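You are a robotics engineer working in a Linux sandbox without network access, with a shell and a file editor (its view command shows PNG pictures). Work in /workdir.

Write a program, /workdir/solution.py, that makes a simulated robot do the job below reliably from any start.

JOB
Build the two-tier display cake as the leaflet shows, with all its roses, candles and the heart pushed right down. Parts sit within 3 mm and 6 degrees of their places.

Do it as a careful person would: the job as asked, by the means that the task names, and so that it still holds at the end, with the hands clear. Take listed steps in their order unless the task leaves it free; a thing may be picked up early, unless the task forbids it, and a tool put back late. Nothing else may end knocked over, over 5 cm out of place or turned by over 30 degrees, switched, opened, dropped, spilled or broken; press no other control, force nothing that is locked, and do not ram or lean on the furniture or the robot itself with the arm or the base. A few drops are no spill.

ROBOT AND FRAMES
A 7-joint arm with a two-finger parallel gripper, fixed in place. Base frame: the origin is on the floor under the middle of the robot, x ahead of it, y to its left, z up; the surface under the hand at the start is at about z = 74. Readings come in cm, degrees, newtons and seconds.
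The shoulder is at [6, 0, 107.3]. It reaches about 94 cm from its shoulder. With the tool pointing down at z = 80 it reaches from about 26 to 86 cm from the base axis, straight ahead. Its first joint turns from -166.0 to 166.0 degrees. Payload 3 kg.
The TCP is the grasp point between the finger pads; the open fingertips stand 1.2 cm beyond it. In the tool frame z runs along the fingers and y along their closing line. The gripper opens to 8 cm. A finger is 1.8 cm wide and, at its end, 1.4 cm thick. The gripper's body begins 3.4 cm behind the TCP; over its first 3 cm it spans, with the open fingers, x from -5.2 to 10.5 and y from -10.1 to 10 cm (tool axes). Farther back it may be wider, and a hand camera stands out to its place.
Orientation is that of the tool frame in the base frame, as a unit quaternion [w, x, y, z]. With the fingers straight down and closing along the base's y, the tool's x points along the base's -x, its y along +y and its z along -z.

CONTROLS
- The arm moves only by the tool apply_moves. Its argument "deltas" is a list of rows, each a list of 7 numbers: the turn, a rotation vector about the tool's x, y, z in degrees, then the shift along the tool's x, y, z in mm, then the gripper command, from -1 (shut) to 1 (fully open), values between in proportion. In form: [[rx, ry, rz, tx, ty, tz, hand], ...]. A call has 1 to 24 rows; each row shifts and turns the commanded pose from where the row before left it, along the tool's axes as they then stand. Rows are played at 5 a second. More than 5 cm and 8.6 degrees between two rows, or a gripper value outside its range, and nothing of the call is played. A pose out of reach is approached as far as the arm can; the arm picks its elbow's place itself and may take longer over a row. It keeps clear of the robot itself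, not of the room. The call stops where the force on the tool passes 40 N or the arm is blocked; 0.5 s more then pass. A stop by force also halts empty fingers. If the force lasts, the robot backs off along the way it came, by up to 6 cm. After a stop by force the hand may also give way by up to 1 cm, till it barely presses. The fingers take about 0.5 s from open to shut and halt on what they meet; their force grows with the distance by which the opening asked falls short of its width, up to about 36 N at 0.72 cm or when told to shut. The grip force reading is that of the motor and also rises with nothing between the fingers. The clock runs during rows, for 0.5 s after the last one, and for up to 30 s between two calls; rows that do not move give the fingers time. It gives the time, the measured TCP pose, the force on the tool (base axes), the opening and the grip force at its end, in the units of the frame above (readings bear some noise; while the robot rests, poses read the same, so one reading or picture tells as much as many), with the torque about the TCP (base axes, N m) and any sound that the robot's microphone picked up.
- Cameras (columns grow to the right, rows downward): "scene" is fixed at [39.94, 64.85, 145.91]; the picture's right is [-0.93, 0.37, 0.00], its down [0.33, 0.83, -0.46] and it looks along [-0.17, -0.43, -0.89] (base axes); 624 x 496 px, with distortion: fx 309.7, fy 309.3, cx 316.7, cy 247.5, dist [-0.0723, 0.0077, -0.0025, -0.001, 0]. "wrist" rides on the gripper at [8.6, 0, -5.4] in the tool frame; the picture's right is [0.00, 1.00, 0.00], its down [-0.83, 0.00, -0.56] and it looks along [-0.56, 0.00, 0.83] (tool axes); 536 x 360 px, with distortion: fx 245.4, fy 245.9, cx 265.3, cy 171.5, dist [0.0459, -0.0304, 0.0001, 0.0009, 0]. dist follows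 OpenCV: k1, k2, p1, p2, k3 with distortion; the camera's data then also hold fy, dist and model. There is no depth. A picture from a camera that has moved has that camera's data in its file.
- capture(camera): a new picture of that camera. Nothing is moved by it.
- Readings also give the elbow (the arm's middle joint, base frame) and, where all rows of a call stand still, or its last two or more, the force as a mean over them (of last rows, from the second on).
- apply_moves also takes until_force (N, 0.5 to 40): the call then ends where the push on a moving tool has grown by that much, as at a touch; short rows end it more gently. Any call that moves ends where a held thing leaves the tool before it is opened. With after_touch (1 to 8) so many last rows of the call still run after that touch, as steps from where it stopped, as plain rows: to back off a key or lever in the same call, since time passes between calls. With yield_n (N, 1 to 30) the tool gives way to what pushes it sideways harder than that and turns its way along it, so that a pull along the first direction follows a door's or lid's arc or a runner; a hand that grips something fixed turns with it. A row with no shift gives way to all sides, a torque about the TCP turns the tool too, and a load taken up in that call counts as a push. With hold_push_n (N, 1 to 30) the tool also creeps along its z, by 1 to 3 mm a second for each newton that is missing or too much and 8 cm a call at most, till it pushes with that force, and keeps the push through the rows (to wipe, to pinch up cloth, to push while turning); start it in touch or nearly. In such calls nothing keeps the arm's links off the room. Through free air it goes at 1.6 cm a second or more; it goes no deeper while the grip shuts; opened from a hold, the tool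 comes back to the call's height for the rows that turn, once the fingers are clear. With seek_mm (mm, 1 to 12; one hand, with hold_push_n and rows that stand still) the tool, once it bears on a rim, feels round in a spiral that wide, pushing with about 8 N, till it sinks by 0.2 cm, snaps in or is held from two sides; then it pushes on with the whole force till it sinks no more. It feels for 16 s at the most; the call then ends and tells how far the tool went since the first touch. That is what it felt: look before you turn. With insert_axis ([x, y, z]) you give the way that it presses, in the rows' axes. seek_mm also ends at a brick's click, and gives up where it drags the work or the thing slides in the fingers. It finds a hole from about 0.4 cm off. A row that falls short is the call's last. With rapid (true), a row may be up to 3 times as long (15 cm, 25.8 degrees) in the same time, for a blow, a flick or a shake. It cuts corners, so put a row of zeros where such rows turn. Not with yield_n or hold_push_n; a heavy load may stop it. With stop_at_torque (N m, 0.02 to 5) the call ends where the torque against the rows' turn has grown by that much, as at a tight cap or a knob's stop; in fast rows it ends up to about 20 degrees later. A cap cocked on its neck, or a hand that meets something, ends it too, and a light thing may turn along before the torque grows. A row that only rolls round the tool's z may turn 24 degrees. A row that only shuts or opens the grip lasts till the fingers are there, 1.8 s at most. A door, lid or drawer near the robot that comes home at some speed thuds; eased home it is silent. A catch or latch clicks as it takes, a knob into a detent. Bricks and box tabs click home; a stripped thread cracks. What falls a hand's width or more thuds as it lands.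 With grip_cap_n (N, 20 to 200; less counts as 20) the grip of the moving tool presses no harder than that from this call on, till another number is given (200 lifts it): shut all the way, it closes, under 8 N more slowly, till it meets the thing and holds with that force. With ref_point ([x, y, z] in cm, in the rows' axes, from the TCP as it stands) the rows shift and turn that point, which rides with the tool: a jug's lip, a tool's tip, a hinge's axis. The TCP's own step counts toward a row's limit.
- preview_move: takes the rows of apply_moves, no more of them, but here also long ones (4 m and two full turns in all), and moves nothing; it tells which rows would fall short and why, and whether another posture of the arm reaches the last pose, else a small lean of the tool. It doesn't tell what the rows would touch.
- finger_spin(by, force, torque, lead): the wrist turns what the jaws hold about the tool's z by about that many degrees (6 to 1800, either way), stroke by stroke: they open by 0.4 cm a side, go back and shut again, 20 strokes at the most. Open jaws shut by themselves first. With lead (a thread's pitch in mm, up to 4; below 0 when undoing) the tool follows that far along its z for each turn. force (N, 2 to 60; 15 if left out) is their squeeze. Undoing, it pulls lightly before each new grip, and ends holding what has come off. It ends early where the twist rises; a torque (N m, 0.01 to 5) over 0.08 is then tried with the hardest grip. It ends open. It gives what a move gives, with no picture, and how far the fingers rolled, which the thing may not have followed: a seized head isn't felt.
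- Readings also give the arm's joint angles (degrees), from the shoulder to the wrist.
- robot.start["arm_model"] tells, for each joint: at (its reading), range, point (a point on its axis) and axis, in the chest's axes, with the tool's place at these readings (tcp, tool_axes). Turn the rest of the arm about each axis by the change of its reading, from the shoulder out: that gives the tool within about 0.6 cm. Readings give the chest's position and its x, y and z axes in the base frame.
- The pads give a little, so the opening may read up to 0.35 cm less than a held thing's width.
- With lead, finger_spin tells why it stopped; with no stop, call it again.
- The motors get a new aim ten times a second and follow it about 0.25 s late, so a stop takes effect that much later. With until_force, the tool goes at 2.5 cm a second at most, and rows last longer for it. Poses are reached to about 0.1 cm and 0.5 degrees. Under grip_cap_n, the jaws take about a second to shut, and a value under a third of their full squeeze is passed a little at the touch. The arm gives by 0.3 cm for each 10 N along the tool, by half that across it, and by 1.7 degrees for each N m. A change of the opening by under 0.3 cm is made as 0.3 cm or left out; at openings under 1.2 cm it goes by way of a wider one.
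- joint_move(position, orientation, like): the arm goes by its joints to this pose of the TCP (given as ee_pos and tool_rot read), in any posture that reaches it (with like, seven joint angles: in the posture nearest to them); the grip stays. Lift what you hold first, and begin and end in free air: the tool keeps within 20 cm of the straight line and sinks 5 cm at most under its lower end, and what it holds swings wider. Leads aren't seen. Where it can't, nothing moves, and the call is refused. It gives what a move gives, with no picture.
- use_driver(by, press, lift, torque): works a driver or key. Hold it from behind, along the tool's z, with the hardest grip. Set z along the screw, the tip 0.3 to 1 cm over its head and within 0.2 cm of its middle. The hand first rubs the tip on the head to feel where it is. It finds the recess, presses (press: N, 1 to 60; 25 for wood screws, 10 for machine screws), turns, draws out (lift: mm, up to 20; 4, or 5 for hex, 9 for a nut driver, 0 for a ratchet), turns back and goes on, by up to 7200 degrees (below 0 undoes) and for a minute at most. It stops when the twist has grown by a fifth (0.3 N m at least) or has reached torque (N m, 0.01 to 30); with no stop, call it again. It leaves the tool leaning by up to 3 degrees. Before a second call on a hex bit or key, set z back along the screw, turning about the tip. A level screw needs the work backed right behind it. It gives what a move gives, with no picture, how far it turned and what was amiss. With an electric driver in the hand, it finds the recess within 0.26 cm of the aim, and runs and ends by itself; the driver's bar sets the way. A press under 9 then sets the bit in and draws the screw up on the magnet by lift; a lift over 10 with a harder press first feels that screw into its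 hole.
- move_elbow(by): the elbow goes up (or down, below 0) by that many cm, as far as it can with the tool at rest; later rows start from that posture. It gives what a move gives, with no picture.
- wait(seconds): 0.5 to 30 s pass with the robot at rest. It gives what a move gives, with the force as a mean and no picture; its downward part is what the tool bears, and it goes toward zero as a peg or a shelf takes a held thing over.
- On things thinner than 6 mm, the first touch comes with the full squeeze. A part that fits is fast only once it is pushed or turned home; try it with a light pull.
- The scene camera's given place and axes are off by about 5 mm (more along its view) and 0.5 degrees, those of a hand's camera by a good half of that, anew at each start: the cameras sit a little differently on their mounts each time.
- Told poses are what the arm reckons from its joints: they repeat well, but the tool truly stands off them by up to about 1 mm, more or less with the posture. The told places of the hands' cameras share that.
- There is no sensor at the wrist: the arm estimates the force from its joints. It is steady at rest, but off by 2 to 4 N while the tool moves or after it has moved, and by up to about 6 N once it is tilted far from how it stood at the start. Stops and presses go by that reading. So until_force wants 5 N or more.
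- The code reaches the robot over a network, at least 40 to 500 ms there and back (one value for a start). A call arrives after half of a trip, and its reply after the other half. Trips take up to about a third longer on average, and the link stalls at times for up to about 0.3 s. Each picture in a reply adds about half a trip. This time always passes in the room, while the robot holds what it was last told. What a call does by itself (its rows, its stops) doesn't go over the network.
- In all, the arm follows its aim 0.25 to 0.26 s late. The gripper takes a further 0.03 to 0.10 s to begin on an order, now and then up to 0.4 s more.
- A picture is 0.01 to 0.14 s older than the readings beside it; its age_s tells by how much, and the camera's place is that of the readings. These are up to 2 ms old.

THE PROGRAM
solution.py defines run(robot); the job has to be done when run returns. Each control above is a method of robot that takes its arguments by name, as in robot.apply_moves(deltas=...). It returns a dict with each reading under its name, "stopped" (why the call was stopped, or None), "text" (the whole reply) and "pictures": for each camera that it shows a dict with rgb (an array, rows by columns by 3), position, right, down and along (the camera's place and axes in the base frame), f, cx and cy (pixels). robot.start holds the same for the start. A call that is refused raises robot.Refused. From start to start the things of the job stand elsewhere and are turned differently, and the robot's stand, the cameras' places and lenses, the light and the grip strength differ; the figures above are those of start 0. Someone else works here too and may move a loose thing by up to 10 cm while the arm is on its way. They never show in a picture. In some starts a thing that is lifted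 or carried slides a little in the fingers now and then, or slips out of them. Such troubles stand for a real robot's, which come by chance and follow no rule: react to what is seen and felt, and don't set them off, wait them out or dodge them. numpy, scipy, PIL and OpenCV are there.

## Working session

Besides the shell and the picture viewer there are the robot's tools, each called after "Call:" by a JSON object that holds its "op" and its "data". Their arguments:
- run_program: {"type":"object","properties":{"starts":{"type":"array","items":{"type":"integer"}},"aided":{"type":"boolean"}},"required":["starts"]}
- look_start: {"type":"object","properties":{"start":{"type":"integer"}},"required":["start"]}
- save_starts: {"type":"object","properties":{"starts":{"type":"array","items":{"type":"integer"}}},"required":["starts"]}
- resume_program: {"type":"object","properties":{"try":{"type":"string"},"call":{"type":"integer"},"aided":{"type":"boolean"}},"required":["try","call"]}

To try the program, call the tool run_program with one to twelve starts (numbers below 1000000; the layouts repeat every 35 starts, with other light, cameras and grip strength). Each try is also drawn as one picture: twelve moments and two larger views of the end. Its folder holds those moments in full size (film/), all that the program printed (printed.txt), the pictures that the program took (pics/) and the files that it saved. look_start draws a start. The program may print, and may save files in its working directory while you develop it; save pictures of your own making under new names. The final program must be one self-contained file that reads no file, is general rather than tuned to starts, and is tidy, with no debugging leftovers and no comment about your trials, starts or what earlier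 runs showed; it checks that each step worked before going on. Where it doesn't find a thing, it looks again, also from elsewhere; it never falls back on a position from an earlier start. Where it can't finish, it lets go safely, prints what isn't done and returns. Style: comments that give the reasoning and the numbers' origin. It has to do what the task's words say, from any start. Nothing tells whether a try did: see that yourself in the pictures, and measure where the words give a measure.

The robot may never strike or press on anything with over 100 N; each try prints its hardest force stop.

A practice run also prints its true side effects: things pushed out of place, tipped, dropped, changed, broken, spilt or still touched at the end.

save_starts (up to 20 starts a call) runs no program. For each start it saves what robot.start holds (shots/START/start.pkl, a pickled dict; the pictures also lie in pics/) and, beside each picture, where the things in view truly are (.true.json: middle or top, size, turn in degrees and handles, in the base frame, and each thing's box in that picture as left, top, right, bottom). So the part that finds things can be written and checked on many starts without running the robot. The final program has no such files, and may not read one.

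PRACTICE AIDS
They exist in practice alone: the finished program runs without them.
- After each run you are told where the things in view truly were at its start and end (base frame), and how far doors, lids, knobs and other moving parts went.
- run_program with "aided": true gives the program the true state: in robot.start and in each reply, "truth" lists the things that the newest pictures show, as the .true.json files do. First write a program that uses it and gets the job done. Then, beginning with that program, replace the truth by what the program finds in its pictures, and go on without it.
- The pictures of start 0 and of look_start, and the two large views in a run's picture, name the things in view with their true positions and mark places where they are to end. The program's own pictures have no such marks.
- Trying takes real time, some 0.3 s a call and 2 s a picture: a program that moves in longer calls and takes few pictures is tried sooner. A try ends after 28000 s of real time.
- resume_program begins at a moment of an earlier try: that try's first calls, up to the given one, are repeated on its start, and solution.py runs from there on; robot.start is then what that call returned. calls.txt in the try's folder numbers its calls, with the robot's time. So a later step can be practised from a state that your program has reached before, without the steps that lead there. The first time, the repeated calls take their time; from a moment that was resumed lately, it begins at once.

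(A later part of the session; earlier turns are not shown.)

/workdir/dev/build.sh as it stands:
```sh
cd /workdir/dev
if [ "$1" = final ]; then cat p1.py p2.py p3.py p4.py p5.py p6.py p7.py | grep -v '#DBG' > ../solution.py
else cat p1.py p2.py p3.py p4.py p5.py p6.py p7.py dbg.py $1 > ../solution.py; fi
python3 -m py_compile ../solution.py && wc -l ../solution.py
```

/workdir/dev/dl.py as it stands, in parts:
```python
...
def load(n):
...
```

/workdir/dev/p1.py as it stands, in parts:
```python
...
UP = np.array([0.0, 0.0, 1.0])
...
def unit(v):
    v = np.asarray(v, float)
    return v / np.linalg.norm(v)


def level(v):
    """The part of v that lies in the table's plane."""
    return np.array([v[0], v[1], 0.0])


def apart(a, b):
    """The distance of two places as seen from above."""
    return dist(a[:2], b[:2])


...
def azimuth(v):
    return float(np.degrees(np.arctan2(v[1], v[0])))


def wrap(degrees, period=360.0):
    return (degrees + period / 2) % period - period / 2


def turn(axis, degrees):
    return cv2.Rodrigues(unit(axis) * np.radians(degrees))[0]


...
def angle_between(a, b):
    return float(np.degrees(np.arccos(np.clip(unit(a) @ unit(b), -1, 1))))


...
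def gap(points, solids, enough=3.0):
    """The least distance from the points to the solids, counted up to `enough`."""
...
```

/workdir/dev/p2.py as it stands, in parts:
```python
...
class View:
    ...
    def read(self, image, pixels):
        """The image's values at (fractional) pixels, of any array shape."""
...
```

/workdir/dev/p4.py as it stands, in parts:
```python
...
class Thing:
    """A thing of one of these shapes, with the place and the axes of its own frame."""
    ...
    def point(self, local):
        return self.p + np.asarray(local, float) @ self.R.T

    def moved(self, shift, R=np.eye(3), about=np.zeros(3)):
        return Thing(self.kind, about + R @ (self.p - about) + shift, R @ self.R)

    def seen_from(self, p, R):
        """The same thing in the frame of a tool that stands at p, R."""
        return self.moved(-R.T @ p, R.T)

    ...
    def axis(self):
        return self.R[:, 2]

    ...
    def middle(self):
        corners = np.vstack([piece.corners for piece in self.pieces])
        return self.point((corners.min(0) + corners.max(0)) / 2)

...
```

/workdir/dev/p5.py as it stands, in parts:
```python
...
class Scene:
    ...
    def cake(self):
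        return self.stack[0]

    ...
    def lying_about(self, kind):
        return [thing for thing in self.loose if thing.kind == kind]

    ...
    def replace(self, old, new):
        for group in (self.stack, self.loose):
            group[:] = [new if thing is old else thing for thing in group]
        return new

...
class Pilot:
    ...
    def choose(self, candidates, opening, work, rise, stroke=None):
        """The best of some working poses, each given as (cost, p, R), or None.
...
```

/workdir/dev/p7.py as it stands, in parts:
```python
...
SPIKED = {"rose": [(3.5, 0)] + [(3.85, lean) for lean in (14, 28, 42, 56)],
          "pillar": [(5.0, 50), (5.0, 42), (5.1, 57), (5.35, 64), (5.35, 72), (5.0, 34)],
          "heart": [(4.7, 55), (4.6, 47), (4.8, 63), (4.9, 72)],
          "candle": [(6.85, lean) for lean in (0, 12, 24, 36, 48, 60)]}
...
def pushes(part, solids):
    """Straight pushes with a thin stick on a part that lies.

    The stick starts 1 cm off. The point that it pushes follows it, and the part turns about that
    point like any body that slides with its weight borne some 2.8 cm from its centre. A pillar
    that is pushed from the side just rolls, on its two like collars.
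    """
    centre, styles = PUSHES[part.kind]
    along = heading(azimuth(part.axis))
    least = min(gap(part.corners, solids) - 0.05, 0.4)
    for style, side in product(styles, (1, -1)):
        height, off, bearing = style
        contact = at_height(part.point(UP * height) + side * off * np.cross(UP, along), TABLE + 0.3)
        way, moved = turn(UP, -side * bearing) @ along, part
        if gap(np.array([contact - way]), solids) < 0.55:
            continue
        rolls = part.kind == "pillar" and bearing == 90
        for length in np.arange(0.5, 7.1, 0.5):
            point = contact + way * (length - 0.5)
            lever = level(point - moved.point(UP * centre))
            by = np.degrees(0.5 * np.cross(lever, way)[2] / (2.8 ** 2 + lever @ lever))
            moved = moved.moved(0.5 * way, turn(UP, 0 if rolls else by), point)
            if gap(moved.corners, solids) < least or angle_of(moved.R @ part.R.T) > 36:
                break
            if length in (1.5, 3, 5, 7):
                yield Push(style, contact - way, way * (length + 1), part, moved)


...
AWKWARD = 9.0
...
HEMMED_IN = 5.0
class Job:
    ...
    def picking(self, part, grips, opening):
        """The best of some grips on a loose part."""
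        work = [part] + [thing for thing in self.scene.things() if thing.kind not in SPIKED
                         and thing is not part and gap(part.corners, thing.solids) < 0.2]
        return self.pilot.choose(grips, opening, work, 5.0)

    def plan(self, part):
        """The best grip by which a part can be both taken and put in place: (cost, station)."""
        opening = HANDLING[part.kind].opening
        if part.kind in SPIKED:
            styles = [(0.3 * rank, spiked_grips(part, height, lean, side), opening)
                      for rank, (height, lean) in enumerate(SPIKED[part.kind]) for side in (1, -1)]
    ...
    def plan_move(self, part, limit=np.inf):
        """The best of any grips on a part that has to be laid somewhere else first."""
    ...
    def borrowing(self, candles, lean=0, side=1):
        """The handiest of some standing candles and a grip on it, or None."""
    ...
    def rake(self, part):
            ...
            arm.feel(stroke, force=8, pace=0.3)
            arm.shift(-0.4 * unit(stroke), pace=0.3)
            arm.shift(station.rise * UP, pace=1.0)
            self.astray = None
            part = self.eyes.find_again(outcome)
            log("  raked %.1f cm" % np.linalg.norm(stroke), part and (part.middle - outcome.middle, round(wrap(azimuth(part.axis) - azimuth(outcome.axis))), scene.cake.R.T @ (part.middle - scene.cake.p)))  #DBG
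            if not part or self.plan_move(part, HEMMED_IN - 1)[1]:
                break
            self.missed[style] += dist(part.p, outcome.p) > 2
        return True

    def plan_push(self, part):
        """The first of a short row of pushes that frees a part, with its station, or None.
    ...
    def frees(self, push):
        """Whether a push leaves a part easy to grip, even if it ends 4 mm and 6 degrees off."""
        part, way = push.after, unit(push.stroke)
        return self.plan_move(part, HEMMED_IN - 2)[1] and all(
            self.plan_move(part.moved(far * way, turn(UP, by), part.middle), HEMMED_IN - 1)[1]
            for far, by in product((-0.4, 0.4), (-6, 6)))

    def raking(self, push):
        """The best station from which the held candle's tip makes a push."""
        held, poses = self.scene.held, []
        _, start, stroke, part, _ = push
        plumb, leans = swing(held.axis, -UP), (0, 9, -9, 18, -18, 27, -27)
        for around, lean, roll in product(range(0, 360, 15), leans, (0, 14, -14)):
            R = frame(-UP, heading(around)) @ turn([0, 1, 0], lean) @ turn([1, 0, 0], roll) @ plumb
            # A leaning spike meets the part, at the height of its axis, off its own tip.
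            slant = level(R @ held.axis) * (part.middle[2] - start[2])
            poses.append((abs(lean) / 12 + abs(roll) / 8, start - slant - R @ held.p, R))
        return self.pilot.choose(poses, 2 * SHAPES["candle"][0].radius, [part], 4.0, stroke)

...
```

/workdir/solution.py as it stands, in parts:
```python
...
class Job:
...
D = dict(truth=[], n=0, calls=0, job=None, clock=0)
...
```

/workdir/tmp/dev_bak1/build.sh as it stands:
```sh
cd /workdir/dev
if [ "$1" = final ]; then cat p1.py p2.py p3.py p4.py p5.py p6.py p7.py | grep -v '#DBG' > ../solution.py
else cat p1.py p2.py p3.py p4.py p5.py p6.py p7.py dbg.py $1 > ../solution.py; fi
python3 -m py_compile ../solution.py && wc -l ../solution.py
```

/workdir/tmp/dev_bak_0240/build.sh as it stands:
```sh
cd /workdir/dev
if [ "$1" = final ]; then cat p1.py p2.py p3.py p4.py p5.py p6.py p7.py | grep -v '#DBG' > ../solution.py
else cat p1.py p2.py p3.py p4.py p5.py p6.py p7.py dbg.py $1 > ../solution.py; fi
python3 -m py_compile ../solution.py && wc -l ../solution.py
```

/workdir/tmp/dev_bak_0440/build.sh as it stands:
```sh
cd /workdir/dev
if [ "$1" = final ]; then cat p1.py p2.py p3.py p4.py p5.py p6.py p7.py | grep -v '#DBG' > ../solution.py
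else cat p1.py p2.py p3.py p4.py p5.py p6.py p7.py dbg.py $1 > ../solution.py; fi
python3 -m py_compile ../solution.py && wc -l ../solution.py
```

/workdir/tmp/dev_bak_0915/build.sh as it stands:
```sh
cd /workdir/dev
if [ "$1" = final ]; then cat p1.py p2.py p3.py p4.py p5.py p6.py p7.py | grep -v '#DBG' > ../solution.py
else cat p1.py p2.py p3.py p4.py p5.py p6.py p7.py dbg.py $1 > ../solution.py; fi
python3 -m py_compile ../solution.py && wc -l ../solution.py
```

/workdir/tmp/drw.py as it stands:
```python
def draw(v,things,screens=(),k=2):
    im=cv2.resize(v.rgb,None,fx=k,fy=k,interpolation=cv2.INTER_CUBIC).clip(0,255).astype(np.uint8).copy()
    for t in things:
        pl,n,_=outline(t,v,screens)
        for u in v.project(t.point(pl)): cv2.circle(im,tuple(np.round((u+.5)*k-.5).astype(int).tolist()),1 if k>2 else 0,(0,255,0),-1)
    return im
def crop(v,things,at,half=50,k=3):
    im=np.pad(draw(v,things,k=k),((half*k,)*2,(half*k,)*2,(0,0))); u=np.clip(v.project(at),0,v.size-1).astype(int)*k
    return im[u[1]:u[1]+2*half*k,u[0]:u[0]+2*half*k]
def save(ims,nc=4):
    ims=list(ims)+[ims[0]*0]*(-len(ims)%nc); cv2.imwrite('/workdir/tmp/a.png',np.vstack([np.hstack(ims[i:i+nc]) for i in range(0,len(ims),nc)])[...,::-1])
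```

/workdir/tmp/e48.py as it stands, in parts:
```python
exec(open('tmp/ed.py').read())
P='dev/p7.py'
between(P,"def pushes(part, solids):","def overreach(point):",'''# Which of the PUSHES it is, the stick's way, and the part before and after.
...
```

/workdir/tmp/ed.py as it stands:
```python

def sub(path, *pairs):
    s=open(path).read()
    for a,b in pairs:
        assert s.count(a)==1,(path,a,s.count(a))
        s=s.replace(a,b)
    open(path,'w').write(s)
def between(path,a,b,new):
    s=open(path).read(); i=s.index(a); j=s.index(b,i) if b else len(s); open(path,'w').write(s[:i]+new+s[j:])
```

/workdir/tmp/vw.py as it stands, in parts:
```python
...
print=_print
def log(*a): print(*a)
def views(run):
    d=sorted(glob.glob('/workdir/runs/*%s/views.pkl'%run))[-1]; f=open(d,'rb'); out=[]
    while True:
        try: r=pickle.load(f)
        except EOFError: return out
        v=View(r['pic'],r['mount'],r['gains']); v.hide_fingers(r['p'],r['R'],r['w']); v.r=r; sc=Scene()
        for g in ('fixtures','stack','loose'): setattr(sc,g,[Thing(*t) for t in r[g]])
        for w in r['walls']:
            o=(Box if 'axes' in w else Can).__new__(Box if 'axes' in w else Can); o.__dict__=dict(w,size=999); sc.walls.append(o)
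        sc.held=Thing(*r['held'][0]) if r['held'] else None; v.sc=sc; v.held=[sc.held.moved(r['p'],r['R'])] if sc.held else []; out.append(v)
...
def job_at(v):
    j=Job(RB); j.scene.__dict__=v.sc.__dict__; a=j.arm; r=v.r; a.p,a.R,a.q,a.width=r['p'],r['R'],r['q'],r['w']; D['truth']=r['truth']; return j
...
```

```bash
cd /workdir && for d in runs/079*; do echo == $d; grep -h "clear \|raked\|SETBACK\|set down\|centre \|    !" $d/log.txt | cut -c1-160; done
```

```text
== runs/079_start226
 10/ 23 clear pillar [-5.6  15.27  1.08] None
 17/ 55   raked 6.0 cm (array([-0.06,  0.06, -0.  ]), 0, array([-10.34,  13.46,   1.08]))
 22/ 70   raked 4.0 cm (array([-0.22,  0.08, -0.05]), 5, array([-11.94,  15.75,   1.04]))
 27/ 83   raked 4.0 cm (array([-0.02,  1.64, -0.01]), -13, array([-10.89,  15.1 ,   1.02]))
 32/ 96   raked 2.5 cm (array([-0.07,  0.35,  0.06]), 7, array([-10.56,  13.99,   1.08]))
 37/109   raked 4.0 cm (array([-0.09,  0.03, -0.11]), 6, array([-12.7 ,  15.79,   0.98]))
 42/123   raked 2.5 cm (array([ 0.24, -0.14,  0.11]), 0, array([-11.09,  15.33,   1.08]))
 47/144   raked 8.0 cm (array([-2.55,  4.6 , -0.06]), -32, array([-10.03,  15.47,   1.03]))
 52/158   raked 8.0 cm (array([-2.84,  4.69,  0.03]), -33, array([-9.23, 15.56,  1.06]))
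 56/183 clear pillar [-9.25 15.51  1.05] None
 57/184 clear pillar [-9.23 15.54  1.05] None
 90/407   set down [ -7.39 -28.09   1.15] tilt 90 cost 3.7
106/483   raked 2.5 cm (array([ 0.08, -0.07, -0.1 ]), -2, array([-10.36,  16.26,   0.96]))
111/496   raked 4.0 cm (array([-0.09, -0.02,  0.04]), 5, array([-12.89,  17.43,   0.99]))
116/509   raked 4.0 cm (array([-0.17, -0.55,  0.04]), -1, array([-15.36,  17.33,   1.03]))
121/524   raked 6.0 cm (array([ 0.71, -1.19, -0.03]), -5, array([-18.46,  16.61,   1.  ]))
126/544   raked 6.0 cm (array([-0.2 ,  0.21,  0.26]), -8, array([-22.75,  14.66,   1.26]))
128/549 SETBACK the pillar is not where it was
139/606   raked 6.0 cm (array([ 2.97, -0.28, -0.19]), -26, array([-23.73,  13.39,   1.07]))
144/623   raked 2.5 cm (array([0.35, 0.75, 0.01]), -5, array([-24.86,  15.4 ,   1.07]))
149/636   raked 2.5 cm (array([-0.13, -0.49,  0.01]), 0, array([-23.87,  13.66,   1.09]))
154/649   raked 6.0 cm (array([-0.21,  0.02, -0.09]), -7, array([-27.46,  10.66,   1.  ]))
159/666   raked 2.5 cm (array([-0.06,  0.42,  0.06]), -11, array([-26.66,   9.94,   1.07]))
164/683   raked 4.0 cm (array([ 0.05,  0.2 , -0.07]), -5, array([-28.65,   8.08,   1.  ]))
169/696   raked 4.0 cm (array([-0.41,  1.68,  0.06]), -31, array([-27.95,   6.9 ,   1.06]))
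177/720   raked 8.0 cm (array([2.05, 4.86, 0.04]), -42, array([-28.02,   5.05,   1.11]))
182/765   set down [ -7.37 -27.99   1.16] tilt 90 cost 3.5
191/819 SETBACK the plate is not where it was
204/849 SETBACK the hand can't get at the plate
209/861 SETBACK the hand can't get at the plate
214/874 SETBACK the hand can't get at the plate
219/887 SETBACK the hand can't get at the plate
224/899 SETBACK the hand can't get at the plate
229/912 SETBACK the hand can't get at the plate
234/925 SETBACK the hand can't get at the plate
239/938 SETBACK the hand can't get at the plate
244/950 SETBACK the hand can't get at the plate
249/963 SETBACK the hand can't get at the plate
254/976 SETBACK the hand can't get at the plate
259/988 SETBACK the hand can't get at the plate
264/1001 SETBACK the hand can't get at the plate
269/1014 SETBACK the hand can't get at the plate
== runs/079_start233
 10/ 23 clear pillar [-1.64 15.24  1.12] 2.0123863032208664
 11/ 48   set down [  6.13 -23.17   0.94] tilt 88 cost 5.5
 70/424   set down [-14.43 -25.16   0.77] tilt 93 cost 5.8
101/617   centre [-0.16 -0.07  0.  ] [ 0.11  0.01 13.63] e[0.03 0.03 0.08] t0/0 y0.2 e[ 0.02  0.02 -4.1 ] t0/0
102/634   centre [-0.1  -0.05  0.  ] [ 0.06  0.   13.63] e[0.08 0.02 0.08] t0/0 y0.9 e[ 0.02  0.02 -4.1 ] t0/0
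```

```bash
cd /workdir && grep -h "push plan\|raked" runs/075_start156/log.txt | cut -c1-130; echo; grep -h "push plan" runs/079_start226/log.txt | cut -c1-100 | head -12; cat > tmp/q22.py <<'EOF'
import sys; A=sys.argv[1:]; sys.argv=['x']
exec(open('tmp/vw.py').read().split("if __name__")[0])
V=views(A[0]); last={}
for i,v in enumerate(V):
    for u in v.r['truth']:
        if u['name'] in ('separator plate','top tier','display cake'):
            c=np.array(u['centre'])
            if u['name'] not in last or np.linalg.norm(c-last[u['name']])>0.15: print(i,v.r['call'],u['name'],c,u['tilt']); last[u['name']]=c
EOF
OMP_NUM_THREADS=1 python3 tmp/q22.py 079_start226; OMP_NUM_THREADS=1 python3 tmp/vw.py 079_start226 "[10,22,44,49,106,126]" 0.8 3
```

```text
 62/340   push plan 4 12 [10.51 11.65  1.08]
 64/354   push plan 4 14 [10.68 13.89  1.08]
 69/370   raked 4.0 cm (array([0.03, 0.38, 0.03]), -2, array([-4.62, 15.99,  1.1 ]))
 69/370   push plan 3 6 [10.12 11.44  1.1 ]
 74/383   raked 6.0 cm (array([-0.84,  3.15, -0.08]), -22, array([-3.29, 15.52,  1.03]))
 74/383   push plan 4 11 [12.14 12.84  1.03]
 79/396   raked 2.5 cm (array([-0.  , -0.03,  0.  ]), 0, array([-2.84, 16.1 ,  1.03]))
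 79/396   push plan 3 10 [12.16 12.82  1.03]
 84/410   raked 8.0 cm (array([0.36, 0.63, 0.01]), 4, array([ 3.09, 15.56,  1.04]))
 84/410   push plan 2 2 [11.62 13.08  1.04]
 89/424   raked 8.0 cm (array([-0.75,  0.27, -0.01]), 1, array([ 8.56, 14.4 ,  1.03]))
 89/424   push plan 1 1 [11.37 13.84  1.03]
 94/439   raked 4.0 cm (array([-0.08,  0.17,  0.05]), -2, array([11.2 , 13.91,  1.08]))

 10/ 23   push plan 13.5 29 [10.   11.9   1.08] (4.6, 1.1, 90)
 12/ 36   push plan 13.5 29 [10.   11.9   1.08] (4.6, 1.1, 90)
 17/ 55   push plan 12.0 30 [12.58 13.92  1.08] (2.2, 0.92, 0)
 22/ 70   push plan 7.5 13 [10.32 15.27  1.04] (7.72, 0.85, 180)
 27/ 83   push plan 10.5 21 [11.32 14.96  1.02] (7.72, 0.85, 180)
 32/ 96   push plan 7.5 13 [11.29 13.64  1.08] (2.2, 0.92, 0)
 37/109   push plan 7.5 15 [11.24 13.31  0.98] (7.72, 0.85, 180)
 42/123   push plan 7.5 17 [11.48 13.71  1.08] (7.72, 0.85, 180)
 47/144   push plan 18.5 148 [-15.26  -1.81   1.03] (7.72, 0.85, 180)
 99/452   push plan 12.0 42 [-25.32   2.62   1.05] (2.2, 0.92, 0)
101/467   push plan 12.0 42 [-25.32   2.62   1.05] (2.2, 0.92, 0)
106/483   push plan 12.0 32 [-25.62   4.39   0.96] (2.2, 0.92, 0)
0 2 separator plate [24.  84.6 77.6] 0
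0 2 top tier [38.1 72.9 76.7] 0
1 4 display cake [43.6 53.5 78.1] 0
183 771 separator plate [21.7 90.7 76.8] 17
```

View /workdir/tmp/a.png

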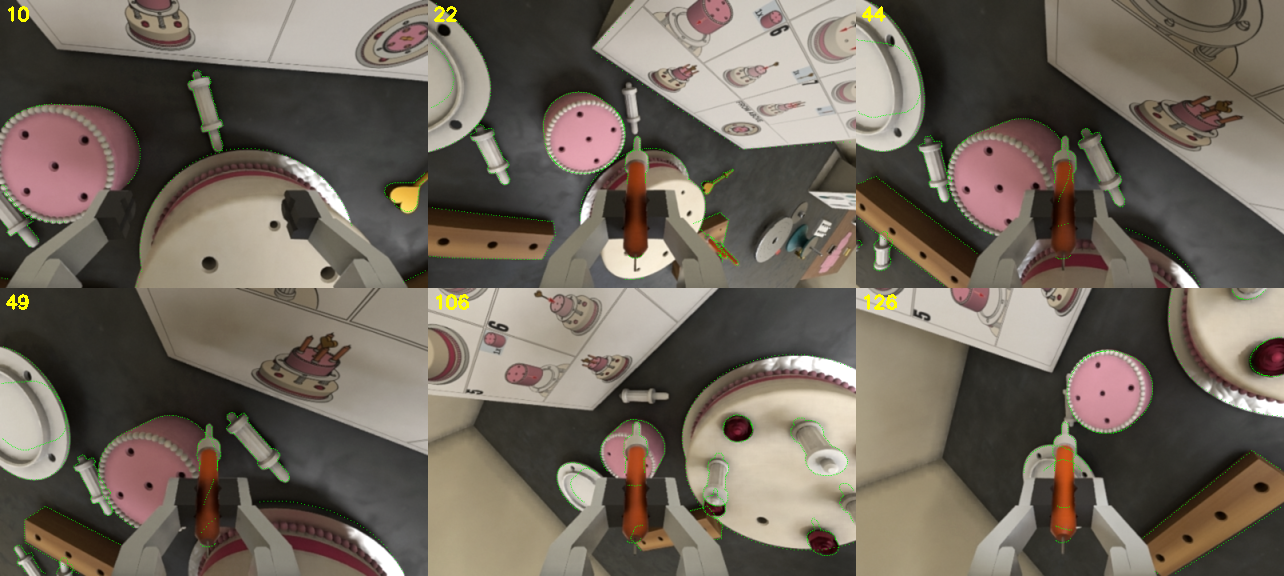

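```bash
cd /workdir && cat > tmp/q23.py <<'EOF'
import sys,re,os; A=sys.argv[1:]; sys.argv=['x']
exec(open('tmp/vw.py').read().split("if __name__")[0])
rows=[]
for d in sorted(glob.glob('runs/07[1-9]*')):
    if not os.path.exists(d+'/log.txt'): continue
    R=[(int(m[1]),float(m[2])) for m in re.finditer(r'(\d+)/ *\d+ +raked ([\d.]+) cm',open(d+'/log.txt').read())]
    if not R: continue
    f=open(d+'/views.pkl','rb'); V=[]
    while True:
        try: r=pickle.load(f); r.pop('pic'); V.append(r)
        except EOFError: break
    for i,L in R:
        k=next((k for k in range(i,max(i-14,0),-1) if V[k]['held'] and V[k-1]['call']==V[k]['call']-1),None)
        if k is None or i+1>=len(V): continue
        r=V[k]; c=Thing(*r['held'][0]).moved(r['p'],r['R']); tip=c.p-c.axis*0
        tip=c.p+level(c.axis)/c.axis[2]*0.8
        P=min((Thing(*t) for t in r['loose'] if t[0] in('pillar','heart')),key=lambda t:apart(t.middle,tip))
        if P.kind!='pillar': continue
        Q=min((Thing(*t) for t in V[i+1]['loose'] if t[0]=='pillar'),key=lambda t:apart(t.middle,P.middle),default=None)
        if Q is None: continue
        a=unit(level(P.axis)); n=np.cross(UP,a); h,o=(tip-P.p)@a,(tip-P.p)@n; s=np.sign(o)
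        mv=Q.point(UP*4.6)-P.point(UP*4.6); rot=wrap(azimuth(Q.axis)-azimuth(P.axis))
        rows.append((round(h,1),round(abs(o),1),L-1,round(mv@a,1),round(-s*(mv@n),1),round(-s*rot),round(P.axis[2],2),d[5:].replace('_start','/'),i))
for r in sorted(rows,key=lambda r:(r[1]>1.4,round(r[0]/2.2),r[2])): print(*r)
EOF
OMP_NUM_THREADS=1 python3 tmp/q23.py; cat > tmp/q22.py <<'EOF'
import sys; A=sys.argv[1:]; sys.argv=['x']
exec(open('tmp/vw.py').read().split("if __name__")[0])
V=views(A[0])
for i in range(176,185): print(i,V[i].r['call'],[(u['centre'],u['tilt']) for u in V[i].r['truth'] if u['name']=='separator plate'])
EOF
OMP_NUM_THREADS=1 python3 tmp/q22.py 079_start226; grep -h "^1\(7[7-9]\|8[0-3]\)/" runs/079_start226/log.txt | cut -c1-130 | grep -v "  pillar\|  cake"
```

```text
1.1 1.0 1.5 1.3 0.2 9 0.01 077/217 94
1.1 0.9 1.5 1.3 0.3 8 -0.01 079/226 106
1.0 0.9 3.0 2.6 0.9 15 0.01 077/217 99
1.1 0.9 3.0 2.7 0.7 18 0.0 079/226 111
1.1 0.9 3.0 2.7 0.3 8 0.01 079/226 164
1.1 0.9 5.0 3.7 1.0 18 0.0 073/147 77
1.1 0.9 5.0 4.6 0.8 18 -0.01 079/226 126
1.3 1.0 1.5 1.5 0.3 4 -0.0 073/147 57
1.3 1.0 1.5 1.4 0.2 9 -0.01 077/198 59
1.2 0.9 1.5 1.3 0.2 10 0.01 077/198 74
1.3 1.0 1.5 1.5 0.2 7 0.02 077/217 104
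1.2 0.8 3.0 2.8 0.4 12 -0.01 073/147 72
1.3 0.9 3.0 2.9 0.5 13 0.0 075/155 56
1.3 1.0 3.0 2.6 0.6 16 0.01 075/163 170
1.2 0.9 3.0 2.8 0.6 11 0.02 077/217 84
1.2 0.8 3.0 2.7 0.8 18 -0.01 079/226 22
1.2 1.0 3.0 2.7 0.7 19 -0.01 079/226 37
1.2 0.9 3.0 2.3 0.9 12 -0.01 079/226 116
1.2 0.9 5.0 3.8 1.0 15 0.01 072/147 68
1.2 0.9 5.0 4.1 1.1 33 -0.0 072/147 73
1.2 0.9 5.0 4.0 1.1 29 0.0 073/147 62
1.2 0.9 5.0 4.1 1.2 31 -0.0 073/147 82
1.3 0.9 5.0 4.3 1.1 30 0.0 075/155 61
1.2 0.9 5.0 3.1 1.2 27 0.0 075/162 53
1.2 0.8 5.0 4.2 1.1 28 0.01 075/162 63
1.2 0.9 5.0 4.3 1.2 28 -0.0 075/163 145
1.2 1.0 5.0 4.2 1.3 32 -0.0 075/164 52
1.2 1.0 5.0 2.5 0.8 12 0.02 075/182 80
1.2 0.9 5.0 4.1 1.1 30 -0.01 077/198 64
1.3 1.0 5.0 4.2 1.1 32 0.02 077/217 89
1.3 1.0 5.0 2.0 0.8 5 0.01 077/217 109
1.2 0.8 5.0 3.0 1.1 21 -0.01 079/226 121
1.2 0.9 5.0 1.4 0.5 0 -0.02 079/226 139
1.2 0.8 5.0 4.6 1.0 19 0.0 079/226 154
8.8 0.9 1.5 -1.6 0.3 -4 -0.0 072/147 52
8.8 1.0 1.5 -1.6 0.3 -7 0.0 072/147 84
8.7 0.9 1.5 -1.5 0.1 -4 0.0 075/163 124
8.7 0.9 1.5 -1.3 0.2 -9 -0.01 075/163 180
8.5 0.7 1.5 -1.1 0.4 3 -0.01 079/226 32
8.7 0.9 1.5 -1.6 0.4 -4 -0.0 079/226 42
8.8 0.9 3.0 -2.6 0.5 -8 -0.02 075/156 94
8.7 0.8 3.0 -3.0 0.5 -12 0.01 075/169 68
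8.6 0.8 3.0 -1.2 0.4 3 -0.01 079/226 27
8.7 0.8 5.0 -1.3 0.5 2 -0.0 075/156 74
8.7 0.8 5.0 -4.4 1.2 -24 -0.01 075/163 175
8.7 0.7 7.0 -5.8 1.8 -35 -0.01 071/141 73
8.6 0.9 7.0 -6.4 1.7 -31 0.0 072/147 47
8.7 0.8 7.0 -5.6 2.0 -36 0.0 075/156 84
8.8 0.9 7.0 -5.3 1.8 -32 0.01 075/156 89
8.6 0.9 7.0 -5.7 2.0 -37 -0.02 075/162 58
8.7 0.8 7.0 -5.8 1.7 -34 0.02 075/165 62
8.7 0.9 7.0 -5.2 2.0 -39 -0.0 075/167 69
8.8 0.9 7.0 -5.6 2.0 -40 0.0 075/167 79
8.6 0.8 7.0 -1.1 0.5 0 -0.0 075/169 63
8.8 0.8 7.0 -5.7 1.8 -37 -0.01 075/182 90
8.7 0.9 7.0 -5.5 1.9 -40 -0.01 075/182 95
8.7 0.8 7.0 -4.9 1.8 -35 -0.01 075/182 100
8.6 0.9 7.0 -0.9 0.6 -1 -0.02 079/226 47
8.6 1.0 7.0 -0.7 0.4 1 -0.01 079/226 52
1.3 1.7 1.5 0.1 0.6 -14 0.0 073/147 67
1.2 1.7 1.5 0.0 0.6 -15 -0.01 075/156 79
1.3 1.8 1.5 0.5 0.6 -12 -0.0 075/163 53
1.3 1.8 1.5 -0.0 2.0 0 -0.0 075/165 52
1.2 1.7 1.5 0.0 0.7 -17 -0.0 075/182 85
1.4 1.7 1.5 0.0 1.0 -11 -0.02 079/226 159
1.3 1.7 3.0 0.0 2.1 -15 0.0 071/141 68
1.3 1.7 3.0 0.3 1.1 -28 0.0 075/156 69
1.4 1.7 3.0 0.1 3.1 -1 -0.0 075/163 63
1.3 1.7 3.0 0.1 3.2 0 -0.03 075/163 73
1.3 1.8 3.0 0.0 2.9 0 -0.02 075/163 83
1.3 1.8 3.0 -0.0 3.2 0 -0.0 075/163 88
1.4 1.7 3.0 0.1 3.3 -1 -0.02 075/163 99
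1.3 1.8 3.0 0.0 3.0 -1 0.01 075/163 104
1.3 1.6 3.0 0.0 3.0 -1 0.01 075/163 109
1.3 1.8 3.0 0.0 3.1 -1 0.01 075/163 114
1.2 1.7 3.0 -0.0 3.5 -1 0.01 075/163 119
1.2 1.9 3.0 0.1 1.3 -27 0.0 075/165 57
1.3 1.7 3.0 0.1 1.5 -25 0.0 075/167 64
1.3 1.8 3.0 0.3 1.1 -28 -0.01 075/169 73
1.3 1.9 3.0 0.2 1.1 -28 -0.0 075/182 75
1.4 1.7 3.0 0.3 1.1 -31 0.01 079/226 169
1.4 1.8 7.0 0.5 1.5 -42 0.01 079/226 177
4.6 2.1 1.5 -0.0 1.3 -2 0.0 075/173 57
4.6 2.1 1.5 0.0 2.1 0 -0.02 077/217 114
4.6 1.9 1.5 -0.0 2.0 0 -0.01 079/226 149
4.6 2.0 3.0 -0.1 3.4 0 -0.0 072/147 63
4.5 2.2 3.0 0.3 3.0 0 -0.07 075/163 58
4.7 2.2 3.0 -0.0 2.9 0 -0.01 075/167 74
4.6 2.1 3.0 0.0 3.3 0 0.0 077/217 79
4.5 2.1 5.0 -0.0 5.1 0 0.0 072/145 70
4.6 2.2 5.0 0.0 5.3 0 0.0 073/147 17
4.5 2.1 5.0 -0.0 5.3 0 0.0 075/180 63
4.6 2.1 5.0 0.0 5.1 0 -0.0 079/226 17
4.7 2.0 7.0 0.0 7.3 0 0.0 073/147 12
4.6 2.1 7.0 0.0 7.0 0 0.0 073/147 27
4.7 2.3 7.0 0.3 7.1 -3 0.0 073/147 37
4.6 2.0 7.0 0.0 7.6 0 0.0 074/147 64
4.7 2.1 7.0 -0.0 7.8 0 0.0 075/182 47
4.6 2.0 7.0 0.8 6.5 -62 -0.0 077/198 54
4.6 2.0 7.0 -0.0 8.0 0 0.0 077/217 58
7.2 2.3 1.5 -0.0 0.7 19 -0.0 072/147 99
7.3 2.3 1.5 0.2 0.7 17 0.0 072/147 104
7.3 2.3 1.5 -0.1 0.6 17 0.0 072/147 142
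7.2 2.4 1.5 -0.5 2.5 12 0.01 072/147 147
7.3 2.4 1.5 -0.0 1.5 1 -0.0 072/147 152
7.2 2.4 1.5 -0.0 2.0 0 0.0 072/147 157
7.2 2.4 1.5 0.0 1.4 1 0.01 072/147 162
7.3 2.4 1.5 -0.0 1.1 8 -0.0 072/147 167
7.4 2.4 1.5 -0.5 2.6 12 0.0 072/147 172
7.2 2.3 1.5 -0.0 1.7 0 0.0 072/147 197
7.3 2.3 1.5 0.0 1.8 1 0.0 072/147 202
7.2 2.5 1.5 0.0 1.5 0 0.0 072/147 217
7.3 2.4 1.5 -0.2 0.7 17 0.0 073/147 7
7.1 2.3 1.5 0.1 0.7 18 -0.03 075/163 155
7.2 2.3 1.5 -0.2 2.3 5 -0.02 079/226 144
7.2 2.5 3.0 -0.1 4.4 2 0.0 072/147 177
7.2 2.5 3.0 -0.0 3.0 1 0.0 073/147 22
7.3 2.3 3.0 -0.1 2.4 17 0.0 073/147 32
7.1 2.3 3.0 -0.1 3.1 1 0.0 075/163 68
7.3 2.4 3.0 -0.1 3.1 1 -0.0 075/163 78
7.2 2.3 3.0 0.2 1.4 33 -0.03 075/163 129
7.2 2.3 3.0 -0.3 1.4 35 -0.01 075/163 134
7.2 2.3 3.0 -0.4 1.3 33 0.01 075/163 150
7.2 2.4 3.0 -0.4 1.3 33 -0.01 075/163 160
7.1 2.4 3.0 0.2 1.5 35 -0.03 075/163 165
7.3 2.4 3.0 -0.3 1.3 33 0.01 075/163 191
7.2 2.3 3.0 -0.2 1.7 28 0.02 077/198 69
176 717 [([24.0, 84.6, 77.6], 0)]
177 720 [([24.0, 84.6, 77.6], 0)]
178 722 [([24.0, 84.6, 77.6], 0)]
179 729 [([24.0, 84.6, 77.6], 0)]
180 739 [([24.0, 84.6, 77.6], 0)]
181 744 [([24.0, 84.6, 77.6], 0)]
182 750 [([24.0, 84.6, 77.6], 0)]
183 771 [([21.7, 90.7, 76.8], 17)]
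184 773 [([21.7, 90.7, 76.8], 17)]
177/720   tier 0.93/0.78
177/720   plate 1.00/0.91
177/720   block 0.96/0.82
177/720   sites c0.96/0.43 r0.32/0.00 r0.37/0.00 r0.29/0.00 r0.44/0.00 r0.35/0.00 c0.94/0.50 c0.91/0.46 c0.38/0.00
177/720   bar 0.98/0.75
177/720   []
177/720   riser 0.00/0.00
177/720   []
177/720   heart 0.93/0.74
177/720   []
177/720   []
177/720 walls [array([-62.05,  -0.09])]
177/720 survey missing {} [('tier', -18, 10, 3), ('plate', -36, 8, 4), ('block', 26, -8, 1), ('candle', 27, -1, 5), ('candle', 33,
177/720   raked 8.0 cm (array([2.05, 4.86, 0.04]), -42, array([-28.02,   5.05,   1.11]))
178/722   confirm block 1.00/0.93/117 [-0.01 -0.02 -0.  ] -
179/729   in hand kept 1.00 wide 1.00 px 1.2 tip [-0.01 -0.08  0.02] ang 0.3 | was e[-0.09  0.07 -0.01] t0/0 fit e[-0.09  0.02  0.
179/729   place cost 0.0
179/736   lowered [0. 0.] True first 0.08 high 0.07 [-0.3  0.1 -0.3] w 1.02
180/739   confirm candle 0.93/0.56/85 [-0.   -0.    0.01] e[ 0.02 -0.02  0.03] t0/0
180/739 fetch pillar [12.62]
181/744   ends ['0.66', '0.37']
181/744   confirm pillar 1.00/0.61/75 [-0. -0. -0.] e[ 0.12 -0.01  0.01] t90/90 y-0.0
181/744   re-lay inf 3.6
181/744   pick cost 3.6 lean 90 tilt 0 camz 0.00
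182/750   confirm pillar 0.97/0.44/121 [-0.06 -0.01 -0.  ] e[ 0.06 -0.02  0.  ] t90/90 y0.2
182/755   grip w 2.08 [-0.05 -0.04  0.  ] [-0.18 -0.42  0.15]
182/765   set down [ -7.37 -27.99   1.16] tilt 90 cost 3.5
182/770     swing ends off by 8
```

```bash
cd /workdir && sed -e "s#round(P.axis\[2\],2),#round(float(np.degrees(np.arcsin(-s*(c.axis@n) if abs(o)>1.4 else c.axis@a*np.sign(4.6-h))))),round(float(np.degrees(np.arcsin(c.axis@a if abs(o)>1.4 else -s*(c.axis@n))))),#; s#^for r in sorted(rows.*#for r in sorted(rows,key=lambda r:(r[1]>1.4,round(r[0]/2.2),r[6])):\n    if r[2]>=3 and (r[1]>1.4 and abs(r[0]-4.6)>1 or r[0]>8): print(*r[:1],*r[2:8],end=' | ')#" tmp/q23.py > tmp/q24.py; OMP_NUM_THREADS=1 python3 tmp/q24.py
```

```text
8.6 7.0 -6.4 1.7 -31 -10 -15 | 8.8 7.0 -5.6 2.0 -40 -4 8 | 8.7 7.0 -5.2 2.0 -39 -3 8 | 8.8 7.0 -5.7 1.8 -37 -3 8 | 8.8 7.0 -5.3 1.8 -32 -1 9 | 8.7 7.0 -5.8 1.8 -35 0 0 | 8.8 3.0 -2.6 0.5 -8 0 0 | 8.6 7.0 -5.7 2.0 -37 0 0 | 8.7 5.0 -4.4 1.2 -24 0 0 | 8.7 7.0 -5.8 1.7 -34 0 0 | 8.7 7.0 -5.5 1.9 -40 0 0 | 8.7 7.0 -4.9 1.8 -35 0 0 | 8.7 3.0 -3.0 0.5 -12 2 9 | 8.7 7.0 -5.6 2.0 -36 4 -8 | 8.7 5.0 -1.3 0.5 2 16 3 | 8.6 3.0 -1.2 0.4 3 22 6 | 8.6 7.0 -0.9 0.6 -1 22 3 | 8.6 7.0 -0.7 0.4 1 22 -3 | 8.6 7.0 -1.1 0.5 0 23 13 | 1.3 3.0 0.2 1.1 -28 -5 7 | 1.3 3.0 0.0 2.1 -15 0 0 | 1.3 3.0 0.3 1.1 -28 0 0 | 1.4 3.0 0.1 3.1 -1 0 0 | 1.3 3.0 0.1 3.2 0 0 0 | 1.3 3.0 0.0 2.9 0 0 0 | 1.4 3.0 0.1 3.3 -1 0 0 | 1.3 3.0 0.0 3.0 -1 0 0 | 1.3 3.0 0.0 3.0 -1 0 0 | 1.3 3.0 0.0 3.1 -1 0 0 | 1.2 3.0 -0.0 3.5 -1 0 0 | 1.2 3.0 0.1 1.3 -27 0 0 | 1.3 3.0 0.3 1.1 -28 0 0 | 1.3 3.0 0.1 1.5 -25 2 9 | 1.3 3.0 -0.0 3.2 0 5 7 | 1.4 7.0 0.5 1.5 -42 9 2 | 1.4 3.0 0.3 1.1 -31 14 0 | 7.2 3.0 -0.1 4.4 2 -11 12 | 7.3 3.0 -0.1 2.4 17 0 0 | 7.1 3.0 -0.1 3.1 1 0 0 | 7.3 3.0 -0.1 3.1 1 0 0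 | 7.2 3.0 0.2 1.4 33 0 0 | 7.2 3.0 -0.3 1.4 35 0 0 | 7.2 3.0 -0.4 1.3 33 0 0 | 7.2 3.0 -0.4 1.3 33 0 0 | 7.1 3.0 0.2 1.5 35 0 0 | 7.3 3.0 -0.3 1.3 33 0 0 | 7.2 3.0 -0.2 1.7 28 0 0 | 7.2 3.0 -0.0 3.0 1 1 0 | 
```

```bash
cd /workdir && sed -i "s#if r\[2\]>=3 and (r\[1\]>1.4 and abs(r\[0\]-4.6)>1 or r\[0\]>8)#if r[2]>=5 and r[1]<1.4 and r[0]<3#" tmp/q24.py && OMP_NUM_THREADS=1 python3 tmp/q24.py; echo; echo hearts; sed -e "s#P.kind!='pillar'#P.kind!='heart'#; s#if t\[0\]=='pillar'#if t[0]=='heart'#; s#if r\[2\]>=5 and r\[1\]<1.4 and r\[0\]<3#if r[1]<1.3#; s#abs(o)>1.4#abs(o)>1.3#g; s#np.sign(4.6-h)#np.sign(-1 if 3<h<5 or h>9 else 1)#" tmp/q24.py > tmp/q25.py; OMP_NUM_THREADS=1 python3 tmp/q25.py
```

```text
1.1 5.0 3.7 1.0 18 0 18 | 1.1 5.0 4.6 0.8 18 0 18 | 1.2 5.0 3.0 1.1 21 -16 16 | 1.3 5.0 4.3 1.1 30 -2 9 | 1.2 5.0 4.1 1.1 33 0 0 | 1.2 5.0 4.1 1.2 31 0 0 | 1.2 5.0 3.1 1.2 27 0 0 | 1.2 5.0 4.2 1.1 28 0 0 | 1.2 5.0 4.3 1.2 28 0 0 | 1.2 5.0 4.2 1.3 32 0 0 | 1.2 5.0 4.1 1.1 30 0 0 | 1.3 5.0 4.2 1.1 32 0 0 | 1.2 5.0 4.6 1.0 19 0 18 | 1.2 5.0 4.0 1.1 29 5 -8 | 1.2 5.0 3.8 1.0 15 9 -2 | 1.2 5.0 2.5 0.8 12 9 1 | 1.3 5.0 2.0 0.8 5 15 -7 | 1.2 5.0 1.4 0.5 0 15 17 | 
hearts
5.4 3.0 0.8 0.7 9 -16 -5 | 4.0 3.0 -0.6 0.8 -7 -2 9 | 3.8 7.0 -0.4 0.6 -7 0 0 | 3.9 7.0 -0.5 0.7 -9 0 0 | 4.0 7.0 -0.5 0.8 -8 0 0 | 3.9 7.0 -0.5 0.6 -8 0 0 | 3.9 7.0 -0.7 0.6 -9 8 4 | 3.9 7.0 -0.5 0.6 -7 9 0 | 3.9 7.0 -0.7 0.7 -9 9 -1 | 3.9 7.0 -0.7 0.8 -10 11 9 | 3.9 7.0 -0.3 0.5 -5 12 7 | 3.9 7.0 -0.6 0.8 -9 13 4 | 6.2 3.0 0.9 3.9 -30 -4 27 | 6.1 3.0 0.8 3.8 -29 -3 27 | 10.4 7.0 -7.3 0.2 -2 0 0 | 10.5 7.0 -7.3 0.1 -2 0 0 | 10.4 7.0 -7.3 0.6 -7 5 -8 | 10.4 7.0 -7.2 0.4 -4 8 -5 | 10.3 7.0 -7.4 -0.3 4 14 0 | 10.4 5.0 -5.3 0.2 -2 17 -5 | 10.3 3.0 -3.5 0.0 -1 18 -2 | 10.3 5.0 -5.3 0.3 -4 20 -11 | 10.2 1.5 -1.8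 0.2 -1 25 -7 | 
```

```bash
cd /workdir && cat > tmp/e1.py <<'EOF'
exec(open('tmp/ed.py').read())
sub('dev/p7.py',
("""    point like any body that slides with its weight borne some 2.8 cm from its centre. A pillar
    that is pushed from the side just rolls, on its two like collars.
""", """    point like any body that slides with its weight borne some 2.8 cm from its centre.
"""),
("""        rolls = part.kind == "pillar" and bearing == 90
""", ""),
("turn(UP, 0 if rolls else by)", "turn(UP, by)"),
("""            self.missed[style] += dist(part.p, outcome.p) > 2
""",
"""            # A stick may slip off, and a pillar may roll where it was to turn.
            self.missed[style] += (dist(part.middle, outcome.middle) > 2
                                   or angle_between(part.axis, outcome.axis) > 12)
"""),
("""        _, start, stroke, part, _ = push
""", """        (_, off, bearing), start, stroke, part, _ = push
"""),
("""            poses.append((abs(lean) / 12 + abs(roll) / 8, start - slant - R @ held.p, R))
""",
"""            # Leaning forward by more than 8 degrees, it would slip off the edge of a collar.
            if bearing == 90 or not off or R @ held.axis @ unit(stroke) < 0.14:
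                poses.append((abs(lean) / 12 + abs(roll) / 8, start - slant - R @ held.p, R))
"""),
("""                         and thing is not part and gap(part.corners, thing.solids) < 0.2]
        return self.pilot.choose(grips, opening, work, 5.0)
""",
"""                         and thing is not part and gap(part.corners, thing.solids) < 0.2]
        for plate in self.scene.lying_about("plate") if part.kind in SPIKED else ():
            # Lifted from under the plate's rim, a part would tip the plate off its riser.
            rise = plate.p[2] - part.middle[2]
            if rise > 0.5 and gap(part.corners + rise * UP, plate.solids) < 0.2:
                grips = [(cost + AWKWARD + HEMMED_IN, p, R) for cost, p, R in grips]
        return self.pilot.choose(grips, opening, work, 5.0)
"""))
EOF
python3 tmp/e1.py && bash dev/build.sh && cat > tmp/q21.py <<'EOF'
import sys; A=sys.argv[1:]; sys.argv=['x']
exec(open('tmp/vw.py').read().split("if __name__")[0])
L=[]
def log(*a): L.append(a)
for run in A:
    V=views(run)
    i0=next(i for i,v in enumerate(V) if len(v.sc.lying_about('pillar'))==4 and v.sc.lying_about('heart'))
    j=job_at(V[i0]); sc=j.scene; rel=lambda t: tuple(np.round(sc.cake.R.T@(t.middle-sc.cake.p)).astype(int)[:2].tolist())
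    out=[]; S=list(filter(j.shut_in,sc.loose))
    for part in S:
        c,st=j.plan_move(part,HEMMED_IN); s="%s%s "%(part.kind[0],rel(part))
        if st: s+="grip %.1f"%c
        else:
            t1=time.time(); L.clear()
            for lean,side in ((0,1),):
                loan=j.borrowing(sc.lying_about('candle'),lean,side)
                candle,station=loan; sc.held=candle.seen_from(station.p,station.R); f=j.plan_push(part); sc.held=None
                if f: s+="rake lean %d %s cost %.1f"%(lean,L[-1][1:],f[1].cost); break
            s+=" %.0fs"%(time.time()-t1)
            tier=sc.lying_about('tier')[0]; sc.loose.remove(tier); s+=" notier %.1f"%j.plan_move(part)[0]
        out.append(s)
    print(run,' | '.join(out),flush=True)
EOF
OMP_NUM_THREADS=1 timeout 200 python3 tmp/q21.py 079_start226 075_start156 075_start155 075_start164 > tmp/o1.txt 2>&1 &
OMP_NUM_THREADS=1 timeout 200 python3 tmp/q21.py 077_start217 075_start182 075_start167 075_start174 > tmp/o2.txt 2>&1; wait; cat tmp/o1.txt tmp/o2.txt
```

```text
2912 ../solution.py
079_start226 p(-6, 15) rake lean 0 (6.0, 10, array([10.94, 13.47,  1.08]), (1.3, 0.75, 90)) cost 0.0 12s notier 3.9
075_start156 p(-6, 15) rake lean 0 (6.0, 10, array([10.6 , 11.67,  1.09]), (1.3, 0.75, 90)) cost 0.0 11s notier 5.3
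075_start155 p(1, 16) rake lean 0 (3.0, 3, array([ 8.33, 15.01,  1.11]), (2.2, 0.92, 0)) cost 0.8 3s notier inf
075_start164 h(8, 16) rake lean 0 (3.0, 4, array([12.86, 14.42,  0.59]), (8.67, 2.0, 90)) cost 1.2 5s notier inf
077_start217 p(-6, 16) rake lean 0 (7.5, 27, array([10.98, 12.63,  1.11]), (1.3, 0.75, 90)) cost 1.9 24s notier inf
075_start182 p(-6, 16) rake lean 0 (7.5, 29, array([13.09, 11.56,  1.1 ]), (1.3, 0.75, 90)) cost 1.1 23s notier inf
075_start167 p(-2, 14) rake lean 0 (3.0, 8, array([11.35, 10.46,  1.11]), (4.6, 1.1, 90)) cost 0.1 9s notier inf
075_start174 h(20, 12) rake lean 0 (3.0, 4, array([15.71, 12.38,  0.58]), (3.6, 0.47, 90)) cost 1.5 5s notier 6.6
```

```bash
cd /workdir && cat > dev/x19.py <<'EOF'
_rec = Job.recover
def _recover(self, trouble):
    D["cant"] = D.get("cant", 0) + ("get at" in str(trouble))
    if D["cant"] >= 2: raise RuntimeError("cut short")
    _rec(self, trouble)
Job.recover = _recover
EOF
bash dev/build.sh x19.py; tail -8 solution.py
```

```text
2918 ../solution.py
    except Exception:
        import traceback; t = traceback.format_exc(); log(t); _print("CRASH", [l.strip()[:110] for l in t.split("\n") if "line" in l][-2:], t.split("\n")[-2][:150])
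_rec = Job.recover
def _recover(self, trouble):
    D["cant"] = D.get("cant", 0) + ("get at" in str(trouble))
    if D["cant"] >= 2: raise RuntimeError("cut short")
    _rec(self, trouble)
Job.recover = _recover
```

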